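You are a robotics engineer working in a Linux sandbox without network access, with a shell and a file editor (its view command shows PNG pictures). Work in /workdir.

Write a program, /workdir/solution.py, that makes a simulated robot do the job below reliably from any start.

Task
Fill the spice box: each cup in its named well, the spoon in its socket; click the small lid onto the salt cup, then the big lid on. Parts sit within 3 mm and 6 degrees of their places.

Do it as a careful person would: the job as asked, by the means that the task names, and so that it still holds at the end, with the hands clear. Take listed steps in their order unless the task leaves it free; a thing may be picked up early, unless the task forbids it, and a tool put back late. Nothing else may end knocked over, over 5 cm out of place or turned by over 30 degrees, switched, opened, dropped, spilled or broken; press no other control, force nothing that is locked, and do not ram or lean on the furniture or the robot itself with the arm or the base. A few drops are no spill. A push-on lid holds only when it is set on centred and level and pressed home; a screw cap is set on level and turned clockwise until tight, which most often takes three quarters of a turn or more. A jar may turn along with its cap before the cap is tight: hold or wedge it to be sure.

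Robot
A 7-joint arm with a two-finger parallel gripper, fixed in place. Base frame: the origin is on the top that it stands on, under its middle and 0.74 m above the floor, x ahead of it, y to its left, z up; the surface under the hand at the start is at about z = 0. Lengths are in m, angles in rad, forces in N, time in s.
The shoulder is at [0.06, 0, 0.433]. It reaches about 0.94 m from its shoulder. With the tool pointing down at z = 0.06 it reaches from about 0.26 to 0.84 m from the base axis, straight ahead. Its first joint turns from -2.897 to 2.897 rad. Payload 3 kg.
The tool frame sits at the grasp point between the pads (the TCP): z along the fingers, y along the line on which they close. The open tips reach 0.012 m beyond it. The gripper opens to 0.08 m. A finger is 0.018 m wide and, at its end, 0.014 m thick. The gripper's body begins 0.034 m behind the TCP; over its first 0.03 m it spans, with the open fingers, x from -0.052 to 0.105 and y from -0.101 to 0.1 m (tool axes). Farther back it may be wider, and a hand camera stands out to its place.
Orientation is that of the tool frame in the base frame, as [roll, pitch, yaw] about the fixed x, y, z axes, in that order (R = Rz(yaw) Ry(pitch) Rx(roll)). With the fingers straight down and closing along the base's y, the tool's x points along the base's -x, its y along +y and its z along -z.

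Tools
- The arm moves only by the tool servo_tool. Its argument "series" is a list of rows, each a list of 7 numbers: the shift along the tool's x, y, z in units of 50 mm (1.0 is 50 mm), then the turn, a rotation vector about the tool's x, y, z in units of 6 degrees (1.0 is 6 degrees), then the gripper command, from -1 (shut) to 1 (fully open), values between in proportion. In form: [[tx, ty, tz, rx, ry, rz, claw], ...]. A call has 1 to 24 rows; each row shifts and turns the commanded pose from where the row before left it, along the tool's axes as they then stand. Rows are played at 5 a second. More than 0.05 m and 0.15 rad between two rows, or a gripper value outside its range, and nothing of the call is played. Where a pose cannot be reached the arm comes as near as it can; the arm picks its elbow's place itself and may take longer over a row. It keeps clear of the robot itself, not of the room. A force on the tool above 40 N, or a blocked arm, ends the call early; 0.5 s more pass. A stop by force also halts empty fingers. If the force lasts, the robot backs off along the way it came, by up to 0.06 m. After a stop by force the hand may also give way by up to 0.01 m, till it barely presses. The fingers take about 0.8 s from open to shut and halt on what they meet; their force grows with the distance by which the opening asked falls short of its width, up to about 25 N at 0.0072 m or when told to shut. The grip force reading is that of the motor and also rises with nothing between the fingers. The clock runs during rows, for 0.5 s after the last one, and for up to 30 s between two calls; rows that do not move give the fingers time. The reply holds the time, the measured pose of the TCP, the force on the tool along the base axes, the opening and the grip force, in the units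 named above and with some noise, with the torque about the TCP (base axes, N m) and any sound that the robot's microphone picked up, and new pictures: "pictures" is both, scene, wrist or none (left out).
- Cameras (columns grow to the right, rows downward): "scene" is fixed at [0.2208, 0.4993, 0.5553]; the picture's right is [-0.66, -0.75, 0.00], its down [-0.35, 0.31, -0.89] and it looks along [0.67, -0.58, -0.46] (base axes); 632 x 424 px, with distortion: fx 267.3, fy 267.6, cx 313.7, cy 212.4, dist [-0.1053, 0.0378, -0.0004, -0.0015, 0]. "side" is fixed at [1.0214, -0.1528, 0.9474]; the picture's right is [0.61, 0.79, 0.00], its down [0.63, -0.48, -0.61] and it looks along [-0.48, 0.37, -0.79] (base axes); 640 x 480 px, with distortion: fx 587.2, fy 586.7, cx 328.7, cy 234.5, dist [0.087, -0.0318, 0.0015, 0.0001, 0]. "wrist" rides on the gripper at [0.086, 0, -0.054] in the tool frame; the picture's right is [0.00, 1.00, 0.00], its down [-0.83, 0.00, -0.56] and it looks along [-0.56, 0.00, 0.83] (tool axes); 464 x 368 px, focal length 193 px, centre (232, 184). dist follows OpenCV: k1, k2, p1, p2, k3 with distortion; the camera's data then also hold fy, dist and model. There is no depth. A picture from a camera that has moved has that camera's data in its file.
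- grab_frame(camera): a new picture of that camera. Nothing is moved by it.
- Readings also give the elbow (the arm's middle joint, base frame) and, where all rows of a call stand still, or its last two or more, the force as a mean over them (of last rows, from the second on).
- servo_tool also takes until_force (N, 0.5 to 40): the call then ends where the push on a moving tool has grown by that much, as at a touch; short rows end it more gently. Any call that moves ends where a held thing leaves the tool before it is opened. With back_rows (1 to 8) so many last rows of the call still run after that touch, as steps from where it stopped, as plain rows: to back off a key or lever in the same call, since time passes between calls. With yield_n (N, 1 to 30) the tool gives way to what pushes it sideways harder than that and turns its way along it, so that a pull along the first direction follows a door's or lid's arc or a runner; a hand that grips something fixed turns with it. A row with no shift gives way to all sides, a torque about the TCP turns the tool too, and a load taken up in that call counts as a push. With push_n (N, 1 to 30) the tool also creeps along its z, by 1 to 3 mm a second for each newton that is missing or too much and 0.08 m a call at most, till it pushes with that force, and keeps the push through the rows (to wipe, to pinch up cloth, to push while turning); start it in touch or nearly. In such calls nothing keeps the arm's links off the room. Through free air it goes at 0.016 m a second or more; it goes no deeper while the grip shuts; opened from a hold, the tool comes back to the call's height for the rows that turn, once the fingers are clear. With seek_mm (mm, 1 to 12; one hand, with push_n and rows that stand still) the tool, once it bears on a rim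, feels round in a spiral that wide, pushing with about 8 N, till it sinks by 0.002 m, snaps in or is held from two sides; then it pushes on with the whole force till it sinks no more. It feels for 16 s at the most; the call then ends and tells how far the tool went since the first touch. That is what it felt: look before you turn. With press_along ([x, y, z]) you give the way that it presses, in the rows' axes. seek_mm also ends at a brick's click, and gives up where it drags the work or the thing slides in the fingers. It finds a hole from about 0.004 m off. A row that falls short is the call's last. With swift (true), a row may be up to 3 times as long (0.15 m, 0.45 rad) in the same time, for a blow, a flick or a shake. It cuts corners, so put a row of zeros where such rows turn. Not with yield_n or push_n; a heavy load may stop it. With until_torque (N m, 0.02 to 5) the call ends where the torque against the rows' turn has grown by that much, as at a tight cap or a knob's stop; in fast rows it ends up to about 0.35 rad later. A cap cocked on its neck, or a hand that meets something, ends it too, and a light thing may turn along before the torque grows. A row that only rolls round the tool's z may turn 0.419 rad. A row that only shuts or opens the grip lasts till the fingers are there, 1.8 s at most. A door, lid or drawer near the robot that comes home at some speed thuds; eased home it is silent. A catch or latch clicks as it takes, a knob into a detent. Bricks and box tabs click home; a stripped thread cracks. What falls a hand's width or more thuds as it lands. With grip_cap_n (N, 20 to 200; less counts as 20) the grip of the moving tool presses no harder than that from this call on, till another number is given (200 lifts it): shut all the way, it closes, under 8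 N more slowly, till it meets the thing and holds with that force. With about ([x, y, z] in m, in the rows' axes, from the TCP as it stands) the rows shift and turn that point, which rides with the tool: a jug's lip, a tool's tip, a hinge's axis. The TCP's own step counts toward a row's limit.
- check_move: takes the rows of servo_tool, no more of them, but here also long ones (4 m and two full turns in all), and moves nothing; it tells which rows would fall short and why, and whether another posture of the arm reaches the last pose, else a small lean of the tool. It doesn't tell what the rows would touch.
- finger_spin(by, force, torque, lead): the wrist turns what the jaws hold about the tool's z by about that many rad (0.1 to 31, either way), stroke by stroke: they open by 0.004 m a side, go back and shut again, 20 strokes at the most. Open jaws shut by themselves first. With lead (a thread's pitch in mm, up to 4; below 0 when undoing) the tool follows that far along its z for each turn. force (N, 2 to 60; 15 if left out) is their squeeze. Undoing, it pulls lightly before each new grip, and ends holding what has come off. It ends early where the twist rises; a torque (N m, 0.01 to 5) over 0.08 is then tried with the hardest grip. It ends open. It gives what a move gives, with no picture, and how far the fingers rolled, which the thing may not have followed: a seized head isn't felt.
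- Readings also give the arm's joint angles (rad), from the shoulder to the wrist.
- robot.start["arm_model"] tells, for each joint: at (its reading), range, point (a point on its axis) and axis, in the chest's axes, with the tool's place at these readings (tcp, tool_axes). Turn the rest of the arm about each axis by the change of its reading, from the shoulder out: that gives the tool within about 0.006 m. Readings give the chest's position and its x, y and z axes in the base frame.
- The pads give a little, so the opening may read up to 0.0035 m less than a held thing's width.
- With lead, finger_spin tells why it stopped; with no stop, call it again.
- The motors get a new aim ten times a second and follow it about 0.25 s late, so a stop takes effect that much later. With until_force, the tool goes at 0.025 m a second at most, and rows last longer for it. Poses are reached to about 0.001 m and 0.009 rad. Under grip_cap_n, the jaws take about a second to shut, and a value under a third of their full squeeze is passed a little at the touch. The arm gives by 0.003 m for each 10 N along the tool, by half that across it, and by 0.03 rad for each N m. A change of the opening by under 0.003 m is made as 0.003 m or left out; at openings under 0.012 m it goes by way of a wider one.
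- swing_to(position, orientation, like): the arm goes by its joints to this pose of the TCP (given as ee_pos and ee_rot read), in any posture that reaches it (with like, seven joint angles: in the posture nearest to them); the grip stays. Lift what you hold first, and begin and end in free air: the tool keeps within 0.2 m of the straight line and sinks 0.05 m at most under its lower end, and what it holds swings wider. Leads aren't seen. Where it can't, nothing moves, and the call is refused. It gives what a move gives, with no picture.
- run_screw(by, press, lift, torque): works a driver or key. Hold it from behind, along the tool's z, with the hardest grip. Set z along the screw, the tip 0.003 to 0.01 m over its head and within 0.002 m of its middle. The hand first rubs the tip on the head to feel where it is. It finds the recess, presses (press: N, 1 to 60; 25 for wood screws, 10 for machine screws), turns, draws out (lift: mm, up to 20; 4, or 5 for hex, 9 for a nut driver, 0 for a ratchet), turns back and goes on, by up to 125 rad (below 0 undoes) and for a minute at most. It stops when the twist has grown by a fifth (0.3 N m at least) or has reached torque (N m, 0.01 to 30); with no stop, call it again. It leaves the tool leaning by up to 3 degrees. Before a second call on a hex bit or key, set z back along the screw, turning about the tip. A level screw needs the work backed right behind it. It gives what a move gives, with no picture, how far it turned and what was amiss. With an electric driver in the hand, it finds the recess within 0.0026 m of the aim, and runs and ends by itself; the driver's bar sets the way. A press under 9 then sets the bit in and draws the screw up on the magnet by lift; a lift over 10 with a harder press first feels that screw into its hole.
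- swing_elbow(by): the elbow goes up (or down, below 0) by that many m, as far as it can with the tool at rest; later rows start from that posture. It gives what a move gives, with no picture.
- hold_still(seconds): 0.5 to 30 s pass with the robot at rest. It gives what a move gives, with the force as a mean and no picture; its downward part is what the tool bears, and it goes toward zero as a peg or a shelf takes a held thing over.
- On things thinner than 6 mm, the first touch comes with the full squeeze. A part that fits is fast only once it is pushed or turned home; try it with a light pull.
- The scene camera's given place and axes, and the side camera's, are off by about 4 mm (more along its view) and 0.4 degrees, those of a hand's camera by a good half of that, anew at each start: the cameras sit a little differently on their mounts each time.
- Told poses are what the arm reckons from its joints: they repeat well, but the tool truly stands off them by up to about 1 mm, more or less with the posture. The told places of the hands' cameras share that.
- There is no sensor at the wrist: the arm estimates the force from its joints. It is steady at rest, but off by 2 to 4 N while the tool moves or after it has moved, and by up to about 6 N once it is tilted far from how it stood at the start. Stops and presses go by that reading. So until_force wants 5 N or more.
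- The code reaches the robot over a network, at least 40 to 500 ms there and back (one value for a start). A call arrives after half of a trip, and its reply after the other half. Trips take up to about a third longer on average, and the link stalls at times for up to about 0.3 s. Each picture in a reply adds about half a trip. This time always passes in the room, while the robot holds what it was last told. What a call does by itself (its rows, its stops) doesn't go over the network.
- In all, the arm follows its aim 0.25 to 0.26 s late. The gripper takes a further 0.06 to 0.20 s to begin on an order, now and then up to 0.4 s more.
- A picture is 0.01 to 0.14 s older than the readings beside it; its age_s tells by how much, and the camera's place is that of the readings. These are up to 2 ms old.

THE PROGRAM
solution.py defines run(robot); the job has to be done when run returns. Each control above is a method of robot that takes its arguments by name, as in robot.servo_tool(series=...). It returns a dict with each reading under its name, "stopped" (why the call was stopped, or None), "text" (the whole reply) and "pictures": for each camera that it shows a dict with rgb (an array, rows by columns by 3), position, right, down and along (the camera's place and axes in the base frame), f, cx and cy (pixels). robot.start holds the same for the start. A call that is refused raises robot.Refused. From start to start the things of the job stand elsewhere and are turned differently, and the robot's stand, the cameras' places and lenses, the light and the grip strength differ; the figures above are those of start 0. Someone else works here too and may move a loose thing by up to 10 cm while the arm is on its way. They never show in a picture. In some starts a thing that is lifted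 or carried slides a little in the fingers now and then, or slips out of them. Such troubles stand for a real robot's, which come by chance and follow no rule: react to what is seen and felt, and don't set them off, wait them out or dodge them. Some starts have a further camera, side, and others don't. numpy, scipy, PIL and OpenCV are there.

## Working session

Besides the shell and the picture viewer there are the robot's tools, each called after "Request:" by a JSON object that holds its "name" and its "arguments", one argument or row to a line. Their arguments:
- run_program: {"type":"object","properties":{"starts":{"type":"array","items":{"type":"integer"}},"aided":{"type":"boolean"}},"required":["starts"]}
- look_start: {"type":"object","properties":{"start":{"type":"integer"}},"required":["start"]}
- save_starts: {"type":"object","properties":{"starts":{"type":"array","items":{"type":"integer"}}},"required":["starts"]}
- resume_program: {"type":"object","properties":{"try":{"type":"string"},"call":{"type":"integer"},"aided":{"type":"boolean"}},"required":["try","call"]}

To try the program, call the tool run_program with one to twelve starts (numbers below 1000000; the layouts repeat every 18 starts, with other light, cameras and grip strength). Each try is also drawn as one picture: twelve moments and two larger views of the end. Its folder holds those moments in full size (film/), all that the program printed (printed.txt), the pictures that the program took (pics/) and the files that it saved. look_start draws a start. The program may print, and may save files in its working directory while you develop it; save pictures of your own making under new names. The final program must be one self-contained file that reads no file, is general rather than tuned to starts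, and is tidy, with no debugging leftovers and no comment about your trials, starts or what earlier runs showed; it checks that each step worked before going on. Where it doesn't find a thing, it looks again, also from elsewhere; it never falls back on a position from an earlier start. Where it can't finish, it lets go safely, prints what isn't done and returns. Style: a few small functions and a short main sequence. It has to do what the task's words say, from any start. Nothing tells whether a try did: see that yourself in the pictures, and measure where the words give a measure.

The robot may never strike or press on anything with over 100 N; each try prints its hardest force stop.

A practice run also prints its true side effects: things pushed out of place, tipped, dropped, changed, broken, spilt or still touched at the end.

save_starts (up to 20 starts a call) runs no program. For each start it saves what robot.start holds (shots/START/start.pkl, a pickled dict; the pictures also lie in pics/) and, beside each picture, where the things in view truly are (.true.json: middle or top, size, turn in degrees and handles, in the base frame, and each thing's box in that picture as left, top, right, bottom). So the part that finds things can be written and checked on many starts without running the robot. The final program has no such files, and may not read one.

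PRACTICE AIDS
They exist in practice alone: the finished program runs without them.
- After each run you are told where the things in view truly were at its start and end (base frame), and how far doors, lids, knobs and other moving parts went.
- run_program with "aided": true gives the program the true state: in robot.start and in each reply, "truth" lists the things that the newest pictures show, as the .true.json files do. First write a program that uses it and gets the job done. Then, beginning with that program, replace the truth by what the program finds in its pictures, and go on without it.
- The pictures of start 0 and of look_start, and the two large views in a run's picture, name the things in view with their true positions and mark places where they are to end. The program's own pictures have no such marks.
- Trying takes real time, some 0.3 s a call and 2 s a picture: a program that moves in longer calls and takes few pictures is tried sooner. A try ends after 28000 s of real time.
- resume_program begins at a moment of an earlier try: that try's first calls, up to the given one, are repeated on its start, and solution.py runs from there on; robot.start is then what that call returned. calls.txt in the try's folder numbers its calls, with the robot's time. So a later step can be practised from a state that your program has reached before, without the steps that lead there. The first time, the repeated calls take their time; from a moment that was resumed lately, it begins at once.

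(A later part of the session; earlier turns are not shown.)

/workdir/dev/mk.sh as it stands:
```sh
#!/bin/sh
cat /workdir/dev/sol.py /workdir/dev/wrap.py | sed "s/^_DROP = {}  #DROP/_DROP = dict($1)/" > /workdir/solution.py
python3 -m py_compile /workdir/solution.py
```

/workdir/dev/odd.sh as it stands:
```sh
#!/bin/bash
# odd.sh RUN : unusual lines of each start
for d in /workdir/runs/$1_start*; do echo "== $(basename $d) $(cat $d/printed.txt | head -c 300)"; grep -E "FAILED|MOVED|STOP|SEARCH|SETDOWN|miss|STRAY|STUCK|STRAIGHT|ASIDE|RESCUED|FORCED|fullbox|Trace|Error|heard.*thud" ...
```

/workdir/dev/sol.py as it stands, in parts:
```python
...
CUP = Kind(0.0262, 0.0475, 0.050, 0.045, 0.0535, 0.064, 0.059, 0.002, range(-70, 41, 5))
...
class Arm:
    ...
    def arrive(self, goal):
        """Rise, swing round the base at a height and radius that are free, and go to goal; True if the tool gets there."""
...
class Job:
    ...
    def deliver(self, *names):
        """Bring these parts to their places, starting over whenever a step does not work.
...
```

Request:
{"name": "resume_program", "arguments": {
  "try": "018_start35",
  "call": 14
}}

```text
start 35: the program ran to its end; ended at 57 s after 15 calls; force stops 0; side effects: none; picture: runs/023_start35/film.png
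truly, at the start (base frame, m): spice box middle [0.257, -0.519, 0.027], turned -40.0 degrees; salt cup middle [-0.073, -0.299, 0.026], turned -45.0 degrees; turmeric cup middle [0.115, -0.351, 0.026], turned -45.0 degrees; mustard cup middle [-0.133, -0.239, 0.026], turned -45.0 degrees; lentils cup middle [0.055, -0.291, 0.026], turned -45.0 degrees; fennel cup middle [-0.065, -0.171, 0.026], turned -45.0 degrees; chilli cup middle [-0.005, -0.231, 0.026], turned -45.0 degrees; cumin cup middle [-0.013, -0.359, 0.026], turned -45.0 degrees; spice spoon middle [0.117, -0.421, 0.032], turned -45.0 degrees; small lid middle [0.046, -0.421, 0.015], turned -45.0 degrees; big lid middle [0.424, -0.734, 0.024], turned -32.0 degrees; blue tray middle [0.0, -0.304, 0.014], turned -45.0 degrees
truly, at the end (base frame, m): spice box middle [0.325, -0.492, 0.027], turned -42.0 degrees; salt cup middle [-0.073, -0.299, 0.026], turned -45.0 degrees; turmeric cup middle [0.115, -0.351, 0.026], turned -45.0 degrees; mustard cup middle [-0.133, -0.239, 0.026], turned -45.0 degrees; lentils cup middle [0.055, -0.291, 0.026], turned -45.0 degrees; fennel cup middle [-0.065, -0.171, 0.026], turned -45.0 degrees; chilli cup middle [-0.005, -0.231, 0.026], turned -45.0 degrees; cumin cup middle [-0.013, -0.359, 0.026], turned -45.0 degrees; spice spoon middle [0.117, -0.421, 0.032], turned -45.0 degrees; small lid middle [0.046, -0.421, 0.015], turned -45.0 degrees; big lid middle [0.424, -0.734, 0.024], turned -32.0 degrees; blue tray middle [0.0, -0.304, 0.014], turned -45.0 degrees
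[ 0.2632 -0.5189  0.0535]
True [ 0.3258 -0.4922  0.0535] 18.447663402251425 {'turmeric': 300, 'mustard': 0, 'lentils': 60, 'fennel': 120, 'chilli': 180, 'cumin': 240, 'spoon': 30}
```

```bash
cd /workdir/dev; cat > b1.py <<'E'
arm.claw=0.6
job.vacant=[(job.where[n],CUP) for n in job.placed]
print(np.round(robot.start["joint angles"],2), job.placed)
print(arm.arrive(np.array([0.52,0.2,0.13,0.4,0.0])),np.round(arm.reply["joint angles"],2))
job.deliver("mustard","fennel")
E
python3 res.py 18 24 115 b1.py
```

```text
(no output)
```

Request:
{"name": "resume_program", "arguments": {
  "try": "018_start24",
  "call": 115,
  "aided": true
}}

```text
start 24: the program ran to its end; ended at 326 s after 52 calls; force stops 0; side effects: none; picture: runs/024_start24/film.png
truly, at the start (base frame, m): spice box middle [0.548, 0.282, 0.027], turned 50.0 degrees; salt cup middle [0.334, -0.037, 0.026], turned 45.0 degrees; turmeric cup middle [0.387, 0.151, 0.026], turned 45.0 degrees; mustard cup middle [0.274, -0.098, 0.026], turned 45.0 degrees; lentils cup middle [0.327, 0.091, 0.026], turned 45.0 degrees; fennel cup middle [0.206, -0.03, 0.026], turned 45.0 degrees; chilli cup middle [0.267, 0.03, 0.026], turned 45.0 degrees; cumin cup middle [0.395, 0.023, 0.026], turned 45.0 degrees; spice spoon middle [0.456, 0.152, 0.032], turned 45.0 degrees; small lid middle [0.456, 0.081, 0.015], turned 45.0 degrees; big lid middle [0.782, 0.448, 0.024], turned 36.0 degrees; blue tray middle [0.339, 0.035, 0.014], turned 45.0 degrees
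truly, at the end (base frame, m): spice box middle [0.548, 0.282, 0.027], turned 50.0 degrees; salt cup middle [0.548, 0.282, 0.028], turned 85.0 degrees; turmeric cup middle [0.591, 0.334, 0.028], turned 50.0 degrees; mustard cup middle [0.524, 0.345, 0.028], turned 50.0 degrees; lentils cup middle [0.482, 0.293, 0.028], turned 60.0 degrees; fennel cup middle [0.506, 0.231, 0.028], turned -75.0 degrees; chilli cup middle [0.572, 0.22, 0.028], turned 90.0 degrees; cumin cup middle [0.615, 0.271, 0.028], turned 50.0 degrees; spice spoon middle [0.456, 0.152, 0.032], turned 45.0 degrees; small lid middle [0.456, 0.081, 0.015], turned 45.0 degrees; big lid middle [0.782, 0.448, 0.024], turned 36.0 degrees; blue tray middle [0.339, 0.035, 0.014], turned 45.0 degrees
[-0.34  0.31 -0.26  2.44 -2.8  -0.57  0.33] ['turmeric', 'lentils', 'cumin', 'salt', 'chilli']
False [ 0.62  0.71 -0.52  1.98 -2.46 -0.57  2.09]
```

```bash
cd /workdir/runs; cut -c1-150 024_start24/dbg.txt | grep -v "box ok"
```

```text
 218.8   resync [0.5014 0.0994 0.1455] h+30 t+3 r0.452 [ 0.5  0.7 -0.4  2.  -2.6 -0.6  2.1]
 219.6   resync [0.5014 0.1102 0.142 ] h+27 t+3 r0.455 [ 0.6  0.7 -0.5  2.  -2.5 -0.6  2.1]
 220.4   resync [0.502  0.1188 0.1396] h+24 t+3 r0.458 [ 0.6  0.7 -0.5  2.  -2.5 -0.6  2.1]
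 221.9   resync [0.5007 0.1175 0.1423] h+23 t+4 r0.456 [ 0.6  0.7 -0.5  2.  -2.4 -0.6  2.1]
 222.7   resync [0.4996 0.1173 0.1461] h+23 t+4 r0.455 [ 0.6  0.7 -0.5  2.  -2.4 -0.6  2.1]
 223.5   resync [0.4986 0.1174 0.1489] h+22 t+4 r0.454 [ 0.6  0.7 -0.5  2.  -2.4 -0.6  2.1]
 227.6   resync [0.4945 0.1169 0.2498] h+0 t+0 r0.450 [ 0.3  0.  -0.   2.6  0.   0.5 -0. ]
 227.6   STRAIGHT [ 0.3  0.  -0.   2.6  0.   0.5 -0. ]
 232.4 PART mustard [ 0.2744 -0.0957  0.0475] err [-0.6  1.3] sup 1.00
 240.5   pick ok [ 0.2744 -0.0957  0.046 ] h+129 t+10 r0.235 off [-0.4  0.   1.6] q [ 0.8  0.6 -0.8  2.8  1.7  0.6 -3.6]
 251.3     poke miss [0.5 0.  9.7]
 255.0     poke ok [-0.   0.8 -0.3]
 257.2   seat ok [0.5247 0.3446 0.048 ] h+73 t+10 r0.579
 259.8   in_place ok sup 1.00 [0.524, 0.345, 0.028] 0
 259.8   ASIDE [ 0.2052 -0.0352  0.0475] h+179 t+30 r0.149 -> [0.3939 0.0234 0.0475] h+16 t+25 r0.335
 271.0 PART fennel [ 0.2056 -0.0295  0.0474] err [-0.4  0.5] sup 0.99
 271.0   ASIDE [ 0.2056 -0.0295  0.0474] h+176 t+30 r0.149 -> [0.3939 0.0234 0.0475] h+16 t+25 r0.335
 283.5   pick ok [ 0.2056 -0.0295  0.0474] h+176 t+30 r0.149 off [-0.8  0.   0.2] q [ 0.1  0.4 -0.2  3.   0.5  0.4 -3.4]
 294.8   SETDOWN [0.3939 0.0234 0.0475] h+16 t+25 r0.335
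 302.3   resync [0.5088 0.0311 0.2503] h-0 t+0 r0.450 [ 0.2  0.  -0.1  2.6  0.   0.5  0. ]
 302.3   STRAIGHT [ 0.2  0.  -0.1  2.6  0.   0.5  0. ]
 305.4 PART fennel [0.3907 0.023  0.0473] err [-0.3  1. ] sup 1.00
 313.2   pick ok [0.3907 0.023  0.0448] h+21 t+0 r0.331 off [0.2 0.  2.5] q [ 0.1  0.4 -0.   2.8 -0.  -0.1 -0.3]
 321.0     poke ok [ 0.5  0.4 -0.5]
 323.3   seat ok [0.5032 0.231  0.047 ] h+23 t+0 r0.500
 325.9   in_place ok sup 1.00 [0.506, 0.231, 0.028] 0
```

```bash
cd /workdir/dev; ./mk.sh "cup=0.35"; grep -n "^_DROP" ../solution.py
```

```text
1035:_DROP = dict(cup=0.35)
```

Request:
{"name": "run_program", "arguments": {
  "starts": [3,5,12,15,36,44,50],
  "aided": true
}}

```text
start 3: the program ran to its end; ended at 2741 s after 621 calls; force stops 0; side effects: none; picture: runs/025_start3/film.png
truly, at the start (base frame, m): spice box middle [0.35, 0.04, 0.027], turned 140.0 degrees; salt cup middle [0.705, -0.188, 0.026], turned 131.0 degrees; turmeric cup middle [0.521, -0.124, 0.026], turned 131.0 degrees; mustard cup middle [0.761, -0.252, 0.026], turned 131.0 degrees; lentils cup middle [0.577, -0.188, 0.026], turned 131.0 degrees; fennel cup middle [0.689, -0.316, 0.026], turned 131.0 degrees; chilli cup middle [0.633, -0.252, 0.026], turned 131.0 degrees; cumin cup middle [0.649, -0.125, 0.026], turned 131.0 degrees; spice spoon middle [0.524, -0.055, 0.032], turned 131.0 degrees; small lid middle [0.594, -0.059, 0.015], turned 131.0 degrees; big lid middle [0.165, 0.271, 0.024], turned 123.0 degrees
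truly, at the end (base frame, m): spice box middle [0.349, 0.041, 0.027], turned 139.0 degrees; salt cup middle [0.349, 0.041, 0.028], turned -145.0 degrees; turmeric cup middle [0.299, 0.085, 0.028], turned 165.0 degrees; mustard cup middle [0.285, 0.019, 0.028], turned 124.0 degrees; lentils cup middle [0.337, -0.025, 0.028], turned 114.0 degrees; fennel cup middle [0.399, -0.003, 0.028], turned 152.0 degrees; chilli cup middle [0.568, 0.056, 0.027], turned -41.0 degrees; cumin cup middle [0.361, 0.107, 0.028], turned 162.0 degrees; spice spoon middle [0.524, -0.055, 0.032], turned 131.0 degrees; small lid middle [0.594, -0.059, 0.015], turned 131.0 degrees; big lid middle [0.165, 0.271, 0.024], turned 123.0 degrees; blue tray middle [0.633, -0.179, 0.014], turned 131.0 degrees
Stopped: the chilli does not go into its place. Not in place: chilli, spoon, small lid, big lid.

start 5: the program ran to its end; ended at 5184 s after 1409 calls; force stops 0; side effects: none; picture: runs/025_start5/film.png
truly, at the start (base frame, m): spice box middle [0.254, 0.505, 0.027], turned 95.0 degrees; salt cup middle [0.363, 0.11, 0.026], turned 90.0 degrees; turmeric cup middle [0.267, 0.28, 0.026], turned 90.0 degrees; mustard cup middle [0.363, 0.025, 0.026], turned 90.0 degrees; lentils cup middle [0.267, 0.195, 0.026], turned 90.0 degrees; fennel cup middle [0.267, 0.025, 0.026], turned 90.0 degrees; chilli cup middle [0.267, 0.11, 0.026], turned 90.0 degrees; cumin cup middle [0.363, 0.195, 0.026], turned 90.0 degrees; spice spoon middle [0.315, 0.33, 0.032], turned 90.0 degrees; small lid middle [0.365, 0.28, 0.015], turned 90.0 degrees; big lid middle [0.285, 0.781, 0.024], turned 93.0 degrees; blue tray middle [0.315, 0.165, 0.014], turned 90.0 degrees
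truly, at the end (base frame, m): spice box middle [0.254, 0.505, 0.027], turned 95.0 degrees; salt cup middle [0.254, 0.504, 0.028], turned 125.0 degrees; turmeric cup middle [0.26, 0.439, 0.028], turned 114.0 degrees; mustard cup middle [0.254, 0.474, 0.072], turned 136.0 degrees; lentils cup middle [0.199, 0.466, 0.028], turned 135.0 degrees; fennel cup middle [0.36, 0.207, 0.026], turned 122.0 degrees; chilli cup middle [0.272, 0.113, 0.026], turned 109.0 degrees; cumin cup middle [0.309, 0.543, 0.028], turned 103.0 degrees; spice spoon middle [0.315, 0.33, 0.032], turned 90.0 degrees; small lid middle [0.365, 0.28, 0.015], turned 90.0 degrees; big lid middle [0.285, 0.781, 0.024], turned 93.0 degrees; blue tray middle [0.315, 0.165, 0.014], turned 90.0 degrees
Stopped: the turmeric does not go into its place. Not in place: turmeric, mustard, fennel, chilli, spoon, small lid, big lid.

start 12: the program ran to its end; ended at 1648 s after 448 calls; force stops 0; side effects: none; picture: runs/025_start12/film.png
truly, at the start (base frame, m): spice box middle [0.316, 0.278, 0.027], turned -159.0 degrees; salt cup middle [0.724, 0.356, 0.026], turned 174.0 degrees; turmeric cup middle [0.545, 0.277, 0.026], turned 174.0 degrees; mustard cup middle [0.808, 0.347, 0.026], turned 174.0 degrees; lentils cup middle [0.629, 0.269, 0.026], turned 174.0 degrees; fennel cup middle [0.799, 0.252, 0.026], turned 174.0 degrees; chilli cup middle [0.714, 0.26, 0.026], turned 174.0 degrees; cumin cup middle [0.639, 0.364, 0.026], turned 174.0 degrees; spice spoon middle [0.5, 0.33, 0.032], turned 174.0 degrees; small lid middle [0.555, 0.375, 0.015], turned 174.0 degrees; big lid middle [0.023, 0.31, 0.024], turned 173.0 degrees
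truly, at the end (base frame, m): spice box middle [0.316, 0.278, 0.027], turned -159.0 degrees; salt cup middle [0.316, 0.278, 0.028], turned 138.0 degrees; turmeric cup middle [0.254, 0.253, 0.028], turned -160.0 degrees; mustard cup middle [0.306, 0.211, 0.028], turned 86.0 degrees; lentils cup middle [0.369, 0.235, 0.028], turned -127.0 degrees; fennel cup middle [0.379, 0.303, 0.028], turned -161.0 degrees; chilli cup middle [0.326, 0.344, 0.028], turned -173.0 degrees; cumin cup middle [0.264, 0.32, 0.028], turned -117.0 degrees; spice spoon middle [0.347, 0.198, 0.034], turned -158.0 degrees; small lid middle [0.316, 0.278, 0.053], turned -176.0 degrees; big lid middle [0.316, 0.278, 0.068], turned -11.0 degrees; blue tray middle [0.664, 0.313, 0.014], turned 174.0 degrees

start 15: the program ran to its end; ended at 822 s after 288 calls; force stops 0; side effects: none; picture: runs/025_start15/film.png
truly, at the start (base frame, m): spice box middle [0.26, 0.492, 0.027], turned 91.0 degrees; salt cup middle [0.363, 0.11, 0.026], turned 90.0 degrees; turmeric cup middle [0.267, 0.28, 0.026], turned 90.0 degrees; mustard cup middle [0.363, 0.025, 0.026], turned 90.0 degrees; lentils cup middle [0.267, 0.195, 0.026], turned 90.0 degrees; fennel cup middle [0.267, 0.025, 0.026], turned 90.0 degrees; chilli cup middle [0.267, 0.11, 0.026], turned 90.0 degrees; cumin cup middle [0.363, 0.195, 0.026], turned 90.0 degrees; spice spoon middle [0.315, 0.33, 0.032], turned 90.0 degrees; small lid middle [0.365, 0.28, 0.015], turned 90.0 degrees; big lid middle [0.289, 0.76, 0.024], turned 106.0 degrees; blue tray middle [0.315, 0.165, 0.014], turned 90.0 degrees
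truly, at the end (base frame, m): spice box middle [0.259, 0.492, 0.027], turned 92.0 degrees; salt cup middle [0.258, 0.492, 0.028], turned 140.0 degrees; turmeric cup middle [0.257, 0.558, 0.028], turned 104.0 degrees; mustard cup middle [0.201, 0.523, 0.028], turned 160.0 degrees; lentils cup middle [0.201, 0.456, 0.028], turned 2.0 degrees; fennel cup middle [0.261, 0.424, 0.028], turned 158.0 degrees; chilli cup middle [0.318, 0.459, 0.028], turned 167.0 degrees; cumin cup middle [0.316, 0.526, 0.028], turned 120.0 degrees; spice spoon middle [0.173, 0.489, 0.034], turned 91.0 degrees; small lid middle [0.258, 0.492, 0.053], turned 115.0 degrees; big lid middle [0.259, 0.492, 0.068], turned 101.0 degrees; blue tray middle [0.315, 0.165, 0.014], turned 90.0 degrees

start 36: the program ran to its end; ended at 453 s after 209 calls; force stops 0; side effects: none; picture: runs/025_start36/film.png
truly, at the start (base frame, m): spice box middle [0.553, 0.28, 0.027], turned 46.0 degrees; salt cup middle [0.37, -0.073, 0.026], turned 45.0 degrees; turmeric cup middle [0.422, 0.115, 0.026], turned 45.0 degrees; mustard cup middle [0.31, -0.133, 0.026], turned 45.0 degrees; lentils cup middle [0.362, 0.055, 0.026], turned 45.0 degrees; fennel cup middle [0.242, -0.065, 0.026], turned 45.0 degrees; chilli cup middle [0.302, -0.005, 0.026], turned 45.0 degrees; cumin cup middle [0.43, -0.013, 0.026], turned 45.0 degrees; spice spoon middle [0.491, 0.117, 0.032], turned 45.0 degrees; small lid middle [0.491, 0.046, 0.015], turned 45.0 degrees; big lid middle [0.813, 0.408, 0.024], turned 33.0 degrees
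truly, at the end (base frame, m): spice box middle [0.553, 0.28, 0.027], turned 46.0 degrees; salt cup middle [0.553, 0.28, 0.028], turned 90.0 degrees; turmeric cup middle [0.6, 0.328, 0.028], turned 60.0 degrees; mustard cup middle [0.535, 0.344, 0.028], turned 110.0 degrees; lentils cup middle [0.488, 0.295, 0.028], turned 69.0 degrees; fennel cup middle [0.506, 0.231, 0.028], turned 110.0 degrees; chilli cup middle [0.572, 0.215, 0.028], turned 111.0 degrees; cumin cup middle [0.618, 0.264, 0.028], turned 75.0 degrees; spice spoon middle [0.491, 0.339, 0.034], turned 47.0 degrees; small lid middle [0.553, 0.28, 0.053], turned 70.0 degrees; big lid middle [0.553, 0.28, 0.068], turned -119.0 degrees; blue tray middle [0.376, 0.0, 0.014], turned 45.0 degrees

start 44: the program ran to its end; ended at 914 s after 281 calls; force stops 0; side effects: none; picture: runs/025_start44/film.png
truly, at the start (base frame, m): spice box middle [0.563, 0.141, 0.027], turned 41.0 degrees; salt cup middle [0.334, -0.179, 0.026], turned 45.0 degrees; turmeric cup middle [0.387, 0.009, 0.026], turned 45.0 degrees; mustard cup middle [0.274, -0.239, 0.026], turned 45.0 degrees; lentils cup middle [0.327, -0.051, 0.026], turned 45.0 degrees; fennel cup middle [0.206, -0.171, 0.026], turned 45.0 degrees; chilli cup middle [0.267, -0.111, 0.026], turned 45.0 degrees; cumin cup middle [0.395, -0.119, 0.026], turned 45.0 degrees; spice spoon middle [0.456, 0.011, 0.032], turned 45.0 degrees; small lid middle [0.456, -0.06, 0.015], turned 45.0 degrees; big lid middle [0.73, 0.324, 0.024], turned 47.0 degrees; blue tray middle [0.339, -0.106, 0.014], turned 45.0 degrees
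truly, at the end (base frame, m): spice box middle [0.563, 0.141, 0.027], turned 41.0 degrees; salt cup middle [0.563, 0.141, 0.028], turned 99.0 degrees; turmeric cup middle [0.612, 0.185, 0.028], turned 50.0 degrees; mustard cup middle [0.549, 0.207, 0.028], turned 118.0 degrees; lentils cup middle [0.499, 0.163, 0.028], turned 75.0 degrees; fennel cup middle [0.512, 0.096, 0.028], turned 88.0 degrees; chilli cup middle [0.576, 0.075, 0.028], turned 117.0 degrees; cumin cup middle [0.626, 0.12, 0.028], turned 79.0 degrees; spice spoon middle [0.506, 0.206, 0.034], turned 41.0 degrees; small lid middle [0.563, 0.141, 0.053], turned 70.0 degrees; big lid middle [0.563, 0.141, 0.068], turned 37.0 degrees; blue tray middle [0.34, -0.106, 0.014], turned 45.0 degrees

start 50: the program ran to its end; ended at 726 s after 210 calls; force stops 0; side effects: none; picture: runs/025_start50/film.png
truly, at the start (base frame, m): spice box middle [0.558, -0.258, 0.027], turned -3.0 degrees; salt cup middle [0.183, -0.306, 0.026], turned -3.0 degrees; turmeric cup middle [0.358, -0.22, 0.026], turned -3.0 degrees; mustard cup middle [0.098, -0.301, 0.026], turned -3.0 degrees; lentils cup middle [0.273, -0.215, 0.026], turned -3.0 degrees; fennel cup middle [0.103, -0.206, 0.026], turned -3.0 degrees; chilli cup middle [0.188, -0.21, 0.026], turned -3.0 degrees; cumin cup middle [0.267, -0.311, 0.026], turned -3.0 degrees; spice spoon middle [0.405, -0.271, 0.032], turned -3.0 degrees; small lid middle [0.352, -0.318, 0.015], turned -3.0 degrees; big lid middle [0.852, -0.262, 0.024], turned 6.0 degrees; blue tray middle [0.24, -0.261, 0.014], turned -3.0 degrees
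truly, at the end (base frame, m): spice box middle [0.558, -0.258, 0.027], turned -3.0 degrees; salt cup middle [0.558, -0.258, 0.028], turned 35.0 degrees; turmeric cup middle [0.626, -0.261, 0.028], turned 7.0 degrees; mustard cup middle [0.594, -0.201, 0.028], turned 57.0 degrees; lentils cup middle [0.528, -0.199, 0.028], turned 20.0 degrees; fennel cup middle [0.4, -0.329, 0.032], turned -5.0 degrees; chilli cup middle [0.521, -0.314, 0.028], turned 52.0 degrees; cumin cup middle [0.588, -0.318, 0.028], turned 22.0 degrees; spice spoon middle [0.406, -0.27, 0.032], turned -1.0 degrees; small lid middle [0.352, -0.318, 0.015], turned -3.0 degrees; big lid middle [0.852, -0.262, 0.024], turned 6.0 degrees; blue tray middle [0.24, -0.261, 0.014], turned -3.0 degrees
Stopped: the fennel is out of the hand's reach. Not in place: fennel, spoon, small lid, big lid.
```

```bash
cd /workdir/dev; ./odd.sh 025 125 | grep -vE "poke miss|fullbox|SEARCH|RESCUED|STRAIGHT|SETDOWN|MOVED"
```

```text
== 025_start12 
  53.4   FORCED drop at row 9 of 13
 140.3   STRAY turmeric [0.3157 0.2777 0.0489] err [-0. -0. -1.] lean 0 true 0
 140.3   ASIDE [0.3157 0.2777 0.0489] h+18 t+0 r0.377 -> [0.5448 0.2765 0.0475] h+15 t+0 r0.558
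 267.1   STRAY turmeric [0.5449 0.2772 0.0468] err [ 0. -1. -1.] lean 1 true 0
 349.5   FORCED drop at row 6 of 12
 437.8   STRAY lentils [0.5051 0.2629 0.0508] err [-0. -1. -1.] lean 11 true 11
 437.8   ASIDE [0.5041 0.263  0.0509] h-31 t+0 r0.516 -> [0.5448 0.2765 0.0475] h+15 t+10 r0.558
 565.6   STRAY lentils [0.5448 0.2774 0.0468] err [ 0. -0. -1.] lean 1 true 0
 638.5   FORCED drop at row 8 of 16
 641.6   heard thud
 726.2   STRAY cumin [0.4255 0.371  0.043 ] err [-0. -1. -0.] lean 1 true 0
 800.2   FORCED drop at row 9 of 17
 885.3   STRAY chilli [0.5162 0.4181 0.0316] err [ 1. -1. -0.] lean 91 true 92
 885.3   ASIDE [0.5151 0.4132 0.0367] h+38 t-40 r0.615 -> [0.5448 0.2765 0.0475] h+15 t+30 r0.558
1011.3   STRAY chilli [0.5367 0.2698 0.047 ] err [-0. -1. -1.] lean 0 true 0
1087.3   FORCED drop at row 6 of 17
1168.5   STRAY salt [0.589  0.2748 0.0318] err [-0. -2.  0.] lean 88 true 90
1168.5   ASIDE [0.5875 0.2796 0.0367] h+77 t+10 r0.597 -> [0.4258 0.3715 0.0475] h+20 t-55 r0.521
1298.2   STRAY salt [0.4229 0.3774 0.0418] err [ 1. -1. -2.] lean 2 true 0
1404.8   FORCED drop at row 11 of 21
1487.8   STRAY mustard [0.5326 0.3086 0.0472] err [-0. -1. -0.] lean 1 true 0
== 025_start15 
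  80.3   FORCED drop at row 9 of 12
 158.8   STRAY lentils [0.2728 0.4417 0.0429] err [-0. -1.  0.] lean 75 true 73
 158.8   ASIDE [0.27   0.4378 0.0466] h+171 t+0 r0.485 -> [0.2669 0.1952 0.0475] h+42 t-55 r0.284
 280.3   STRAY lentils [0.2674 0.2017 0.0469] err [-0.  1. -1.] lean 1 true 0
 472.7   FORCED drop at row 15 of 19
 553.9   STRAY fennel [0.2862 0.3409 0.0475] err [-0.  1. -1.] lean 61 true 61
 553.9   ASIDE [0.2859 0.3453 0.0501] h+38 t+20 r0.413 -> [0.363  0.1951 0.0475] h+22 t-40 r0.360
 674.6   STRAY fennel [0.3622 0.1932 0.0471] err [ 0.  0. -0.] lean 0 true 0
== 025_start3 Stopped: the chilli does not go into its place. Not in place: chilli, spoon, small lid, big lid.
  88.5   FORCED drop at row 8 of 13
 178.2   STRAY lentils [ 0.4331 -0.0683  0.0428] err [-1.  0. -1.] lean 1 true 0
 298.2   FORCED drop at row 12 of 16
 385.8   STRAY chilli [0.4081 0.0603 0.0444] err [-155.    4.   -3.] lean 15 true 90
 385.8   ASIDE [0.4093 0.0604 0.0445] h-5 t+0 r0.355 -> [ 0.5759 -0.1871  0.0475] h+15 t-10 r0.549
 431.5   pick FAILED [0.4093 0.0604 0.0445] h-5 t+0 r0.355 off None q [ 0.2  0.4  0.1  2.8  0.4 -0.  -0.2]
 512.4   STRAY chilli [0.4086 0.0621 0.0444] err [-154.    7.   -3.] lean 15 true 90
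 512.4   ASIDE [0.4138 0.0625 0.0301] h-5 t+0 r0.359 -> [ 0.5759 -0.1871  0.033 ] h+15 t+0 r0.549
 556.1   pick FAILED [0.4138 0.0625 0.0301] h-5 t+0 r0.359 off None q [ 0.5  0.5 -0.1  2.7  1.1  0.1 -0.8]
 636.0   STRAY chilli [0.4106 0.062  0.0429] err [-153.   10.   -5.] lean 16 true 90
 636.0   ASIDE [0.4117 0.0629 0.0431] h-5 t+0 r0.357 -> [ 0.5759 -0.1871  0.0475] h+15 t-10 r0.549
 681.4   pick FAILED [0.4117 0.0629 0.0431] h-5 t+0 r0.357 off None q [ 2.2 -0.7 -2.3  2.6 -1.6  0.5  1.2]
 768.3   STRAY chilli [0.412  0.0612 0.0463] err [-152.   10.   -1.] lean 18 true 90
 768.3   ASIDE [0.416  0.0658 0.0322] h+5 t+5 r0.362 -> [ 0.5759 -0.1871  0.033 ] h+15 t+0 r0.549
 814.0   pick FAILED [0.416  0.0658 0.0322] h+5 t+5 r0.362 off None q [ 0.1  0.5  0.3  2.7  1.  -0.2 -0.9]
 829.5   FORCED drop at row 6 of 18
 912.4   STRAY salt [ 0.617  -0.1006  0.054 ] err [-0. -3. -2.] lean 17 true 25
 912.4   ASIDE [ 0.616  -0.0996  0.0542] h-35 t-5 r0.565 -> [ 0.5759 -0.1871  0.0475] h+15 t+10 r0.549
1042.8   STRAY salt [ 0.5698 -0.1859  0.0466] err [ 0. -1. -1.] lean 2 true 0
1154.8   seat FAILED [ 0.4007 -0.0023  0.047 ] h-40 t+0 r0.341
1211.0   FORCED drop at row 10 of 22
1297.1   STRAY mustard [ 0.5551 -0.0884  0.0542] err [-1.  0.  0.] lean 23 true 23
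1297.1   ASIDE [ 0.5568 -0.0873  0.0546] h+15 t+0 r0.504 -> [ 0.5699 -0.1862  0.0475] h+15 t-20 r0.543
1426.6   STRAY mustard [ 0.5665 -0.1832  0.0472] err [-1. -1. -0.] lean 1 true 0
1576.5   STRAY chilli [0.4113 0.0672 0.0383] err [-158.   13.  -10.] lean 6 true 90
1576.5   ASIDE [0.411  0.0676 0.0383] h-46 t+0 r0.357 -> [ 0.5669 -0.1834  0.0475] h+15 t+5 r0.539
1620.2   pick FAILED [0.411  0.0676 0.0383] h-46 t+0 r0.357 off None q [ 0.3  0.4  0.   2.7  0.7 -0.   0.3]
1700.0   STRAY chilli [0.4086 0.0639 0.0445] err [-154.    8.   -3.] lean 15 true 90
1700.0   ASIDE [0.4138 0.0639 0.0303] h+10 t+0 r0.360 -> [ 0.5669 -0.1834  0.033 ] h+15 t+0 r0.539
1745.7   pick FAILED [0.4138 0.0639 0.0303] h+10 t+0 r0.360 off None q [ 0.7  0.5 -0.3  2.6  1.3  0.1 -1.2]
1828.2   STRAY chilli [0.4116 0.0672 0.0363] err [-157.   12.  -12.] lean 4 true 90
1828.2   STUCK the chilli is out of the hand's reach
1946.4   STRAY chilli [0.4079 0.0625 0.0448] err [-154.    7.   -3.] lean 16 true 90
1946.4   ASIDE [0.4134 0.0631 0.0306] h+10 t+0 r0.359 -> [ 0.5669 -0.1834  0.033 ] h+15 t+0 r0.539
1992.1   pick FAILED [0.4134 0.0631 0.0306] h+10 t+0 r0.359 off None q [ 0.6  0.5 -0.2  2.6  1.1  0.1 -1.1]
2073.6   STRAY chilli [0.4092 0.0629 0.0404] err [-155.    9.   -8.] lean 11 true 90
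2073.6   STUCK the chilli is out of the hand's reach
2196.1   STRAY chilli [0.4098 0.0681 0.0382] err [-159.   14.  -10.] lean 5 true 90
2196.1   ASIDE [0.4098 0.0681 0.0382] h-46 t+0 r0.356 -> [ 0.5669 -0.1834  0.0475] h+15 t+0 r0.539
2239.7   pick FAILED [0.4098 0.0681 0.0382] h-46 t+0 r0.356 off None q [ 0.3  0.4  0.   2.7  0.8 -0.   0.2]
2319.7   STRAY chilli [0.41   0.0676 0.0377] err [-159.   13.  -11.] lean 4 true 90
2319.7   ASIDE [0.41   0.0676 0.0377] h-46 t+0 r0.356 -> [ 0.5669 -0.1834  0.0475] h+15 t+0 r0.539
2363.2   pick FAILED [0.41   0.0676 0.0377] h-46 t+0 r0.356 off None q [ 1.   0.6 -0.5  2.6  1.4  0.3 -0.3]
2442.6   STRAY chilli [0.4108 0.0677 0.0359] err [-158.   13.  -13.] lean 4 true 90
2442.6   ASIDE [0.4108 0.0677 0.0359] h-46 t+0 r0.357 -> [ 0.5669 -0.1834  0.0475] h+15 t+0 r0.539
2486.1   pick FAILED [0.4108 0.0677 0.0359] h-46 t+0 r0.357 off None q [ 1.1  0.6 -0.6  2.6  1.5  0.3 -0.3]
2564.9   STRAY chilli [0.4071 0.0643 0.0447] err [-155.    8.   -3.] lean 15 true 90
2564.9   ASIDE [0.4122 0.0643 0.0303] h+10 t+0 r0.358 -> [ 0.5669 -0.1834  0.033 ] h+15 t+0 r0.539
2608.2   pick FAILED [0.4122 0.0643 0.0303] h+10 t+0 r0.358 off None q [ 2.2 -0.7 -2.3  2.6 -1.5  0.5  0.9]
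2695.2   STRAY chilli [0.4103 0.0679 0.0384] err [-159.   14.  -10.] lean 6 true 90
2695.2   ASIDE [0.4099 0.0683 0.0384] h-46 t+0 r0.357 -> [ 0.5669 -0.1834  0.0475] h+15 t+5 r0.539
2738.8   pick FAILED [0.4099 0.0683 0.0384] h-46 t+0 r0.357 off None q [ 0.5  0.5 -0.1  2.7  1.1  0.  -0.1]
2738.8   STUCK the chilli does not go into its place
== 025_start36 
 134.1   FORCED drop at row 15 of 17
 213.4   STRAY salt [0.5529 0.2808 0.0486] err [-0.  1. -1.] lean 1 true 0
== 025_start44 
  61.2   STOP stopped in row 4: the held thing left the tool; the commanded pose is now the measured one [0.4225, 0.0249, 0.1
 146.6   STRAY turmeric [0.387  0.0122 0.0467] err [-0.  0. -1.] lean 1 true 0
 325.8   FORCED drop at row 12 of 15
 417.5   STRAY chilli [0.5518 0.0391 0.0969] err [-0.  0. -1.] lean 0 true 0
 417.5   ASIDE [0.5518 0.0391 0.0969] h+15 t+0 r0.493 -> [ 0.3943 -0.1188  0.0475] h+20 t+0 r0.355
 549.5   STRAY chilli [ 0.395  -0.1193  0.047 ] err [-0.  1. -0.] lean 0 true 0
 626.5   FORCED drop at row 11 of 24
 714.9   STRAY mustard [ 0.528  -0.1424  0.043 ] err [ 0.  1. -0.] lean 0 true 0
== 025_start5 Stopped: the turmeric does not go into its place. Not in place: turmeric, mustard, fennel, chilli, spoon, small lid, big lid.
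  49.2   FORCED drop at row 7 of 13
 129.8   STRAY turmeric [0.2594 0.438  0.0491] err [ 0. -0. -0.] lean 0 true 0
 129.8   STUCK the turmeric is out of the hand's reach
 208.1   STOP stopped in row 6: the held thing left the tool; the commanded pose is now the measured one [0.363, 0.195, 0.089
 284.0   STRAY cumin [0.3602 0.2063 0.0469] err [ 0.  0. -1.] lean 0 true 0
 390.9   FORCED drop at row 20 of 24
 479.2   STRAY mustard [0.2026 0.5364 0.0464] err [-78.  68. -45.] lean 26 true 0
 479.2   ASIDE [0.2004 0.5359 0.0469] h+75 t+0 r0.554 -> [0.3603 0.2061 0.0475] h+16 t-15 r0.364
 520.4   pick FAILED [0.2004 0.5359 0.0469] h+75 t+0 r0.554 off None q [ 1.1  0.7  0.2  2.1 -0.3  0.4 -1.1]
 598.4   STRAY mustard [0.1982 0.5319 0.0463] err [-79.  66. -46.] lean 17 true 0
 598.4   ASIDE [0.1925 0.5319 0.0321] h+69 t+5 r0.548 -> [0.3603 0.2061 0.033 ] h+16 t+0 r0.364
 638.0   pick FAILED [0.1925 0.5319 0.0321] h+69 t+5 r0.548 off None q [ 1.   0.7  0.2  2.2 -0.2  0.3 -1.1]
 716.1   STRAY mustard [0.1983 0.5323 0.0447] err [-78.  64. -48.] lean 15 true 0
 716.1   ASIDE [0.197  0.5322 0.0449] h+64 t+0 r0.550 -> [0.3603 0.2061 0.0475] h+16 t-10 r0.364
 757.5   pick FAILED [0.197  0.5322 0.0449] h+64 t+0 r0.550 off None q [ 1.1  0.7  0.2  2.1 -0.3  0.4 -0.9]
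 835.6   STRAY mustard [0.2023 0.5346 0.0462] err [-78.  66. -45.] lean 24 true 0
 835.6   ASIDE [0.1941 0.5343 0.033 ] h+74 t+0 r0.551 -> [0.3603 0.2061 0.033 ] h+16 t+0 r0.364
 875.0   pick FAILED [0.1941 0.5343 0.033 ] h+74 t+0 r0.551 off None q [ 1.1  0.7  0.2  2.1 -0.3  0.4 -1.1]
 916.2   seat FAILED [0.3142 0.4764 0.048 ] h+93 t-10 r0.540
 965.5   seat FAILED [0.3149 0.4762 0.048 ] h+93 t-10 r0.540
1013.9   seat FAILED [0.3147 0.4762 0.048 ] h+93 t-10 r0.540
1062.2   seat FAILED [0.3149 0.4759 0.048 ] h+93 t-10 r0.540
1111.3   seat FAILED [0.315 0.476 0.048] h+93 t-10 r0.540
1121.1   ASIDE [0.2668 0.027  0.0475] h+3 t-15 r0.209 -> [0.3603 0.2061 0.0475] h+16 t-15 r0.364
1130.0   ASIDE [0.2669 0.0251 0.0474] h+18 t-20 r0.208 -> [0.3603 0.2061 0.0475] h+26 t-20 r0.364
1150.7   ASIDE [0.3603 0.2061 0.0468] h+16 t+0 r0.364 -> [0.363  0.1099 0.0475] h+15 t+0 r0.322
1158.3   ASIDE [0.3601 0.2055 0.0468] h+16 t+0 r0.364 -> [0.363  0.1099 0.0475] h+15 t+0 r0.322
1177.4   ASIDE [0.363  0.1099 0.0474] h+15 t+0 r0.322 -> [0.3603 0.2061 0.0475] h+16 t+0 r0.364
1186.8   ASIDE [0.3631 0.1091 0.0473] h+15 t+0 r0.322 -> [0.3603 0.2061 0.0475] h+16 t+0 r0.364
1208.3   ASIDE [0.3603 0.2061 0.0468] h+16 t+0 r0.364 -> [0.3631 0.1091 0.0475] h+15 t+0 r0.322
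1216.7   ASIDE [0.361  0.2064 0.0468] h+16 t+0 r0.365 -> [0.3631 0.1091 0.0475] h+15 t+0 r0.322
1236.8   ASIDE [0.3631 0.1091 0.0473] h+15 t+0 r0.322 -> [0.361  0.2064 0.0475] h+16 t+0 r0.365
1246.7   ASIDE [0.3637 0.1088 0.0473] h+15 t+0 r0.323 -> [0.361  0.2064 0.0475] h+16 t+0 r0.365
1261.1   STOP stopped in row 6: the held thing left the tool; the commanded pose is now the measured one [0.3628, 0.1072, 0.0
1340.5   STRAY turmeric [0.2594 0.4376 0.0486] err [ 0. -1. -1.] lean 1 true 0
1340.5   ASIDE [0.2594 0.4376 0.0486] h+39 t+0 r0.481 -> [0.361  0.2064 0.0475] h+16 t+0 r0.365
1380.1   pick FAILED [0.2594 0.4376 0.0486] h+39 t+0 r0.481 off None q [ 0.9  0.6  0.2  2.4 -0.5  0.2 -0.4]
1457.4   STRAY turmeric [0.2592 0.4378 0.0489] err [ 0. -1. -1.] lean 1 true 0
1457.4   ASIDE [0.2592 0.4378 0.0339] h+39 t+0 r0.481 -> [0.361  0.2064 0.033 ] h+16 t+0 r0.365
1497.0   pick FAILED [0.2592 0.4378 0.0339] h+39 t+0 r0.481 off None q [ 1.   0.6  0.1  2.4 -0.3  0.2 -0.5]
1574.6   STRAY turmeric [0.2591 0.4374 0.0491] err [ 0.  0. -0.] lean 1 true 0
1574.6   ASIDE [0.2591 0.4374 0.0491] h+39 t+0 r0.481 -> [0.361  0.2064 0.0475] h+16 t+0 r0.365
1614.3   pick FAILED [0.2591 0.4374 0.0491] h+39 t+0 r0.481 off None q [ 1.1  0.6  0.   2.4 -0.1  0.2 -0.7]
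1690.1   STRAY turmeric [0.259  0.4375 0.0489] err [ 0.  0. -1.] lean 1 true 0
1690.1   ASIDE [0.259  0.4375 0.0339] h+39 t+0 r0.481 -> [0.361  0.2064 0.033 ] h+16 t+0 r0.365
1729.6   pick FAILED [0.259  0.4375 0.0339] h+39 t+0 r0.481 off None q [ 1.2  0.6 -0.1  2.4  0.1  0.2 -0.8]
1806.8   STRAY turmeric [0.259  0.4372 0.0489] err [ 0. -0. -1.] lean 1 true 0
1806.8   ASIDE [0.259  0.4372 0.0489] h+39 t+0 r0.480 -> [0.361  0.2064 0.0475] h+16 t+0 r0.365
1846.3   pick FAILED [0.259  0.4372 0.0489] h+39 t+0 r0.480 off None q [ 1.4  0.6 -0.1  2.4  0.4  0.2 -1. ]
1924.0   STRAY mustard [0.1974 0.5307 0.0449] err [-65.  58. -48.] lean 16 true 0
1924.0   ASIDE [0.1925 0.5333 0.0307] h+74 t+5 r0.549 -> [0.361  0.2064 0.033 ] h+16 t+0 r0.365
1963.0   pick FAILED [0.1925 0.5333 0.0307] h+74 t+5 r0.549 off None q [ 1.4  0.7 -0.   2.2  0.3  0.3 -1.6]
2042.5   STRAY mustard [0.198  0.5335 0.0446] err [-65.  59. -48.] lean 16 true 0
2042.5   ASIDE [0.1966 0.5335 0.0448] h+64 t+0 r0.551 -> [0.361  0.2064 0.0475] h+16 t-10 r0.365
2083.9   pick FAILED [0.1966 0.5335 0.0448] h+64 t+0 r0.551 off None q [ 1.5  0.7 -0.2  2.1  0.3  0.3 -1.3]
2161.9   STRAY mustard [0.1998 0.5368 0.0455] err [-64.  59. -47.] lean 20 true 0
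2161.9   ASIDE [0.1934 0.5345 0.0317] h+74 t+5 r0.551 -> [0.361  0.2064 0.033 ] h+16 t+0 r0.365
2201.8   pick FAILED [0.1934 0.5345 0.0317] h+74 t+5 r0.551 off None q [ 1.4  0.7 -0.1  2.1  0.4  0.3 -1.6]
2280.5   STRAY mustard [0.1903 0.5282 0.0457] err [-64.  59. -47.] lean 19 true 0
2280.5   ASIDE [0.191  0.5297 0.046 ] h+24 t+0 r0.546 -> [0.361  0.2064 0.0475] h+16 t-15 r0.365
2320.8   pick FAILED [0.191  0.5297 0.046 ] h+24 t+0 r0.546 off None q [ 1.7  0.7 -0.3  2.1  0.5  0.4 -0.8]
2397.2   STRAY mustard [0.1903 0.5292 0.0448] err [-63.  58. -48.] lean 15 true 0
2397.2   ASIDE [0.1939 0.533  0.0305] h+59 t+0 r0.550 -> [0.361  0.2064 0.033 ] h+16 t+0 r0.365
2436.9   pick FAILED [0.1939 0.533  0.0305] h+59 t+0 r0.550 off None q [ 1.6  0.7 -0.3  2.1  0.5  0.4 -1.4]
2514.2   STRAY fennel [0.3637 0.1101 0.047 ] err [-0. -0. -0.] lean 1 true 0
2584.1   seat FAILED [0.3143 0.4761 0.048 ] h+93 t-10 r0.540
2632.5   seat FAILED [0.3151 0.4756 0.048 ] h+93 t-10 r0.540
2681.0   seat FAILED [0.3152 0.4757 0.048 ] h+93 t-10 r0.540
2728.9   seat FAILED [0.3151 0.4755 0.048 ] h+93 t-10 r0.540
2776.5   seat FAILED [0.3152 0.4753 0.048 ] h+93 t-10 r0.540
2786.1   ASIDE [0.3637 0.1101 0.047 ] h+15 t+0 r0.323 -> [0.361  0.2064 0.0475] h+16 t+0 r0.365
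2796.4   ASIDE [0.3638 0.1102 0.0469] h+15 t+0 r0.323 -> [0.361  0.2064 0.0475] h+16 t+0 r0.365
2818.2   ASIDE [0.361  0.2064 0.0468] h+16 t+0 r0.365 -> [0.3638 0.1102 0.0475] h+15 t+0 r0.323
2827.9   ASIDE [0.3608 0.2059 0.0467] h+16 t+0 r0.364 -> [0.3638 0.1102 0.0475] h+15 t+0 r0.323
2849.3   ASIDE [0.3638 0.1102 0.0469] h+15 t+0 r0.323 -> [0.361  0.2064 0.0475] h+16 t+0 r0.365
2860.1   ASIDE [0.3641 0.1096 0.0469] h+15 t+0 r0.323 -> [0.361  0.2064 0.0475] h+16 t+0 r0.365
2883.0   ASIDE [0.361  0.2064 0.0468] h+16 t+0 r0.365 -> [0.3641 0.1096 0.0475] h+15 t+0 r0.323
2893.8   ASIDE [0.3611 0.206  0.0467] h+16 t+0 r0.365 -> [0.3641 0.1096 0.0475] h+15 t+0 r0.323
2995.1   STRAY turmeric [0.2593 0.4372 0.0489] err [-0.  0. -1.] lean 1 true 0
2995.1   ASIDE [0.2593 0.4372 0.0489] h+40 t+0 r0.481 -> [0.361  0.2064 0.0475] h+16 t+0 r0.365
3034.7   pick FAILED [0.2593 0.4372 0.0489] h+40 t+0 r0.481 off None q [ 1.5  0.6 -0.3  2.4  0.7  0.3 -1.2]
3112.2   STRAY turmeric [0.2595 0.4387 0.0488] err [-0. -1. -1.] lean 2 true 0
3112.2   ASIDE [0.2595 0.4387 0.0338] h+39 t+0 r0.482 -> [0.361  0.2064 0.033 ] h+16 t+0 r0.365
3151.8   pick FAILED [0.2595 0.4387 0.0338] h+39 t+0 r0.482 off None q [ 1.7  0.6 -0.4  2.3  0.8  0.3 -1.3]
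3229.8   STRAY turmeric [0.2596 0.4385 0.0491] err [ 0. -1. -0.] lean 1 true 0
3229.8   ASIDE [0.2596 0.4385 0.0491] h+39 t+0 r0.482 -> [0.361  0.2064 0.0475] h+16 t+0 r0.365
3269.6   pick FAILED [0.2596 0.4385 0.0491] h+39 t+0 r0.482 off None q [ 1.8  0.7 -0.5  2.3  0.9  0.4 -1.4]
3347.3   STRAY turmeric [0.2596 0.4385 0.0487] err [-0. -1. -1.] lean 2 true 0
3347.3   ASIDE [0.2596 0.4385 0.0337] h+39 t+0 r0.482 -> [0.361  0.2064 0.033 ] h+16 t+0 r0.365
3386.8   pick FAILED [0.2596 0.4385 0.0337] h+39 t+0 r0.482 off None q [ 1.8  0.7 -0.5  2.3  0.9  0.4 -1.4]
3464.4   STRAY turmeric [0.2595 0.4385 0.0488] err [-0. -0. -1.] lean 2 true 0
3464.4   ASIDE [0.2595 0.4385 0.0488] h+39 t+0 r0.482 -> [0.361  0.2064 0.0475] h+16 t+0 r0.365
3503.9   pick FAILED [0.2595 0.4385 0.0488] h+39 t+0 r0.482 off None q [ 1.8  0.7 -0.5  2.3  0.9  0.4 -1.4]
3580.4   STRAY mustard [0.2007 0.5372 0.0458] err [-61.  58. -46.] lean 21 true 0
3580.4   ASIDE [0.1938 0.535  0.0322] h+74 t+5 r0.552 -> [0.361  0.2064 0.033 ] h+16 t+0 r0.365
3619.6   pick FAILED [0.1938 0.535  0.0322] h+74 t+5 r0.552 off None q [ 1.6  0.7 -0.2  2.1  0.6  0.4 -1.8]
3698.0   STRAY mustard [0.2006 0.5368 0.0458] err [-60.  57. -46.] lean 20 true 0
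3698.0   ASIDE [0.199  0.5362 0.0461] h+70 t+0 r0.554 -> [0.361  0.2064 0.0475] h+16 t-10 r0.365
3739.2   pick FAILED [0.199  0.5362 0.0461] h+70 t+0 r0.554 off None q [ 1.7  0.7 -0.3  2.1  0.6  0.4 -1.6]
3818.3   STRAY mustard [0.1987 0.5317 0.0454] err [-61.  56. -47.] lean 16 true 0
3818.3   ASIDE [0.1932 0.5316 0.0312] h+74 t+5 r0.548 -> [0.361  0.2064 0.033 ] h+16 t+0 r0.365
3857.2   pick FAILED [0.1932 0.5316 0.0312] h+74 t+5 r0.548 off None q [ 1.6  0.7 -0.2  2.1  0.6  0.4 -1.8]
3935.7   STRAY mustard [0.1983 0.532  0.0452] err [-62.  56. -47.] lean 18 true 0
3935.7   ASIDE [0.1968 0.5321 0.0455] h+64 t+0 r0.549 -> [0.361  0.2064 0.0475] h+16 t-10 r0.365
3978.0   pick FAILED [0.1968 0.5321 0.0455] h+64 t+0 r0.549 off None q [ 1.8  0.7 -0.4  2.1  0.6  0.4 -1.6]
4056.6   STRAY mustard [0.2015 0.5358 0.0456] err [-60.  57. -47.] lean 20 true 0
4056.6   ASIDE [0.1948 0.5336 0.0319] h+74 t+0 r0.550 -> [0.361  0.2064 0.033 ] h+16 t+0 r0.365
4096.1   pick FAILED [0.1948 0.5336 0.0319] h+74 t+0 r0.550 off None q [ 1.7  0.7 -0.3  2.1  0.5  0.4 -1.7]
4138.4   seat FAILED [0.3144 0.4758 0.048 ] h+93 t-10 r0.540
4187.0   seat FAILED [0.315  0.4755 0.048 ] h+93 t-10 r0.540
4235.8   seat FAILED [0.3152 0.4752 0.048 ] h+93 t-10 r0.539
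4284.9   seat FAILED [0.3149 0.4757 0.048 ] h+93 t-10 r0.540
4306.4   STOP stopped in row 6: the held thing left the tool; the commanded pose is now the measured one [0.2726, 0.1119, 0.0
4308.9   ASIDE [0.3641 0.1096 0.0469] h+15 t+0 r0.323 -> [0.361  0.2064 0.0475] h+16 t+0 r0.365
4320.5   ASIDE [0.3646 0.1087 0.0468] h+15 t+0 r0.323 -> [0.361  0.2064 0.0475] h+16 t+0 r0.365
4337.7   STOP stopped in row 1: the held thing left the tool; the commanded pose is now the measured one [0.3642, 0.1084, 0.0
4411.7   STRAY fennel [0.3684 0.1185 0.0468] err [-1. -1. -1.] lean 0 true 0
4411.7   ASIDE [0.3684 0.1185 0.0468] h+19 t+0 r0.330 -> [0.361  0.2064 0.0475] h+16 t+0 r0.365
4449.1   ASIDE [0.3685 0.1185 0.0468] h+19 t+0 r0.330 -> [0.361  0.2064 0.0475] h+16 t+0 r0.365
4465.4   STOP stopped in row 6: the held thing left the tool; the commanded pose is now the measured one [0.3687, 0.1188, 0.0
4540.3   STRAY fennel [0.369 0.118 0.047] err [-0. -0. -0.] lean 0 true 0
4540.3   ASIDE [0.369 0.118 0.047] h+19 t+0 r0.331 -> [0.361  0.2064 0.0475] h+16 t+0 r0.365
4577.8   ASIDE [0.3692 0.1184 0.0469] h+19 t+0 r0.331 -> [0.361  0.2064 0.0475] h+16 t+0 r0.365
4677.9   STRAY turmeric [0.2596 0.4384 0.0488] err [-0. -0. -1.] lean 2 true 0
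4677.9   ASIDE [0.2596 0.4384 0.0488] h+39 t+0 r0.482 -> [0.3692 0.1184 0.0475] h+19 t+0 r0.331
4717.4   pick FAILED [0.2596 0.4384 0.0488] h+39 t+0 r0.482 off None q [ 1.8  0.7 -0.5  2.3  0.9  0.4 -1.4]
4793.7   STRAY turmeric [0.2596 0.4384 0.0488] err [-0. -0. -1.] lean 2 true 0
4793.7   ASIDE [0.2596 0.4384 0.0338] h+39 t+0 r0.482 -> [0.3692 0.1184 0.033 ] h+19 t+0 r0.331
4833.2   pick FAILED [0.2596 0.4384 0.0338] h+39 t+0 r0.482 off None q [ 1.8  0.7 -0.5  2.3  0.9  0.4 -1.4]
4910.6   STRAY turmeric [0.2595 0.4386 0.0489] err [-0.  0. -1.] lean 1 true 0
4910.6   ASIDE [0.2595 0.4386 0.0489] h+39 t+0 r0.482 -> [0.3692 0.1184 0.0475] h+19 t+0 r0.331
4950.1   pick FAILED [0.2595 0.4386 0.0489] h+39 t+0 r0.482 off None q [ 1.8  0.7 -0.5  2.3  0.9  0.4 -1.4]
5027.2   STRAY turmeric [0.2595 0.4386 0.049 ] err [-0. -0. -0.] lean 2 true 0
5027.2   ASIDE [0.2595 0.4386 0.034 ] h+39 t+0 r0.482 -> [0.3692 0.1184 0.033 ] h+19 t+0 r0.331
5066.7   pick FAILED [0.2595 0.4386 0.034 ] h+39 t+0 r0.482 off None q [ 1.8  0.7 -0.5  2.3  0.9  0.4 -1.4]
5143.1   STRAY turmeric [0.2596 0.4386 0.0489] err [ 0. -1. -1.] lean 2 true 0
5143.1   ASIDE [0.2596 0.4386 0.0489] h+39 t+0 r0.482 -> [0.3692 0.1184 0.0475] h+19 t+0 r0.331
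5182.6   pick FAILED [0.2596 0.4386 0.0489] h+39 t+0 r0.482 off None q [ 1.8  0.7 -0.5  2.3  0.9  0.4 -1.4]
5182.6   STUCK the turmeric does not go into its place
== 025_start50 Stopped: the fennel is out of the hand's reach. Not in place: fennel, spoon, small lid, big lid.
  90.8   pick FAILED [ 0.2728 -0.215   0.0449] h-28 t+0 r0.302 off None q [-0.8  0.4  0.   2.9  0.1 -0.2  0.4]
 268.4   FORCED drop at row 12 of 19
 353.2   STRAY fennel [ 0.4974 -0.2558  0.0455] err [90. 75. -7.] lean 20 true 92
 353.2   STUCK the fennel is out of the hand's reach
 466.7   STRAY fennel [ 0.4986 -0.258   0.046 ] err [91. 75. -6.] lean 23 true 92
 466.7   STUCK the fennel is out of the hand's reach
 580.3   STRAY fennel [ 0.4945 -0.2559  0.0444] err [90. 76. -8.] lean 15 true 92
 580.3   STUCK the fennel is out of the hand's reach
 694.9   STRAY fennel [ 0.4946 -0.2572  0.0429] err [ 91.  72. -10.] lean 9 true 92
 694.9   STUCK the fennel is out of the hand's reach
```

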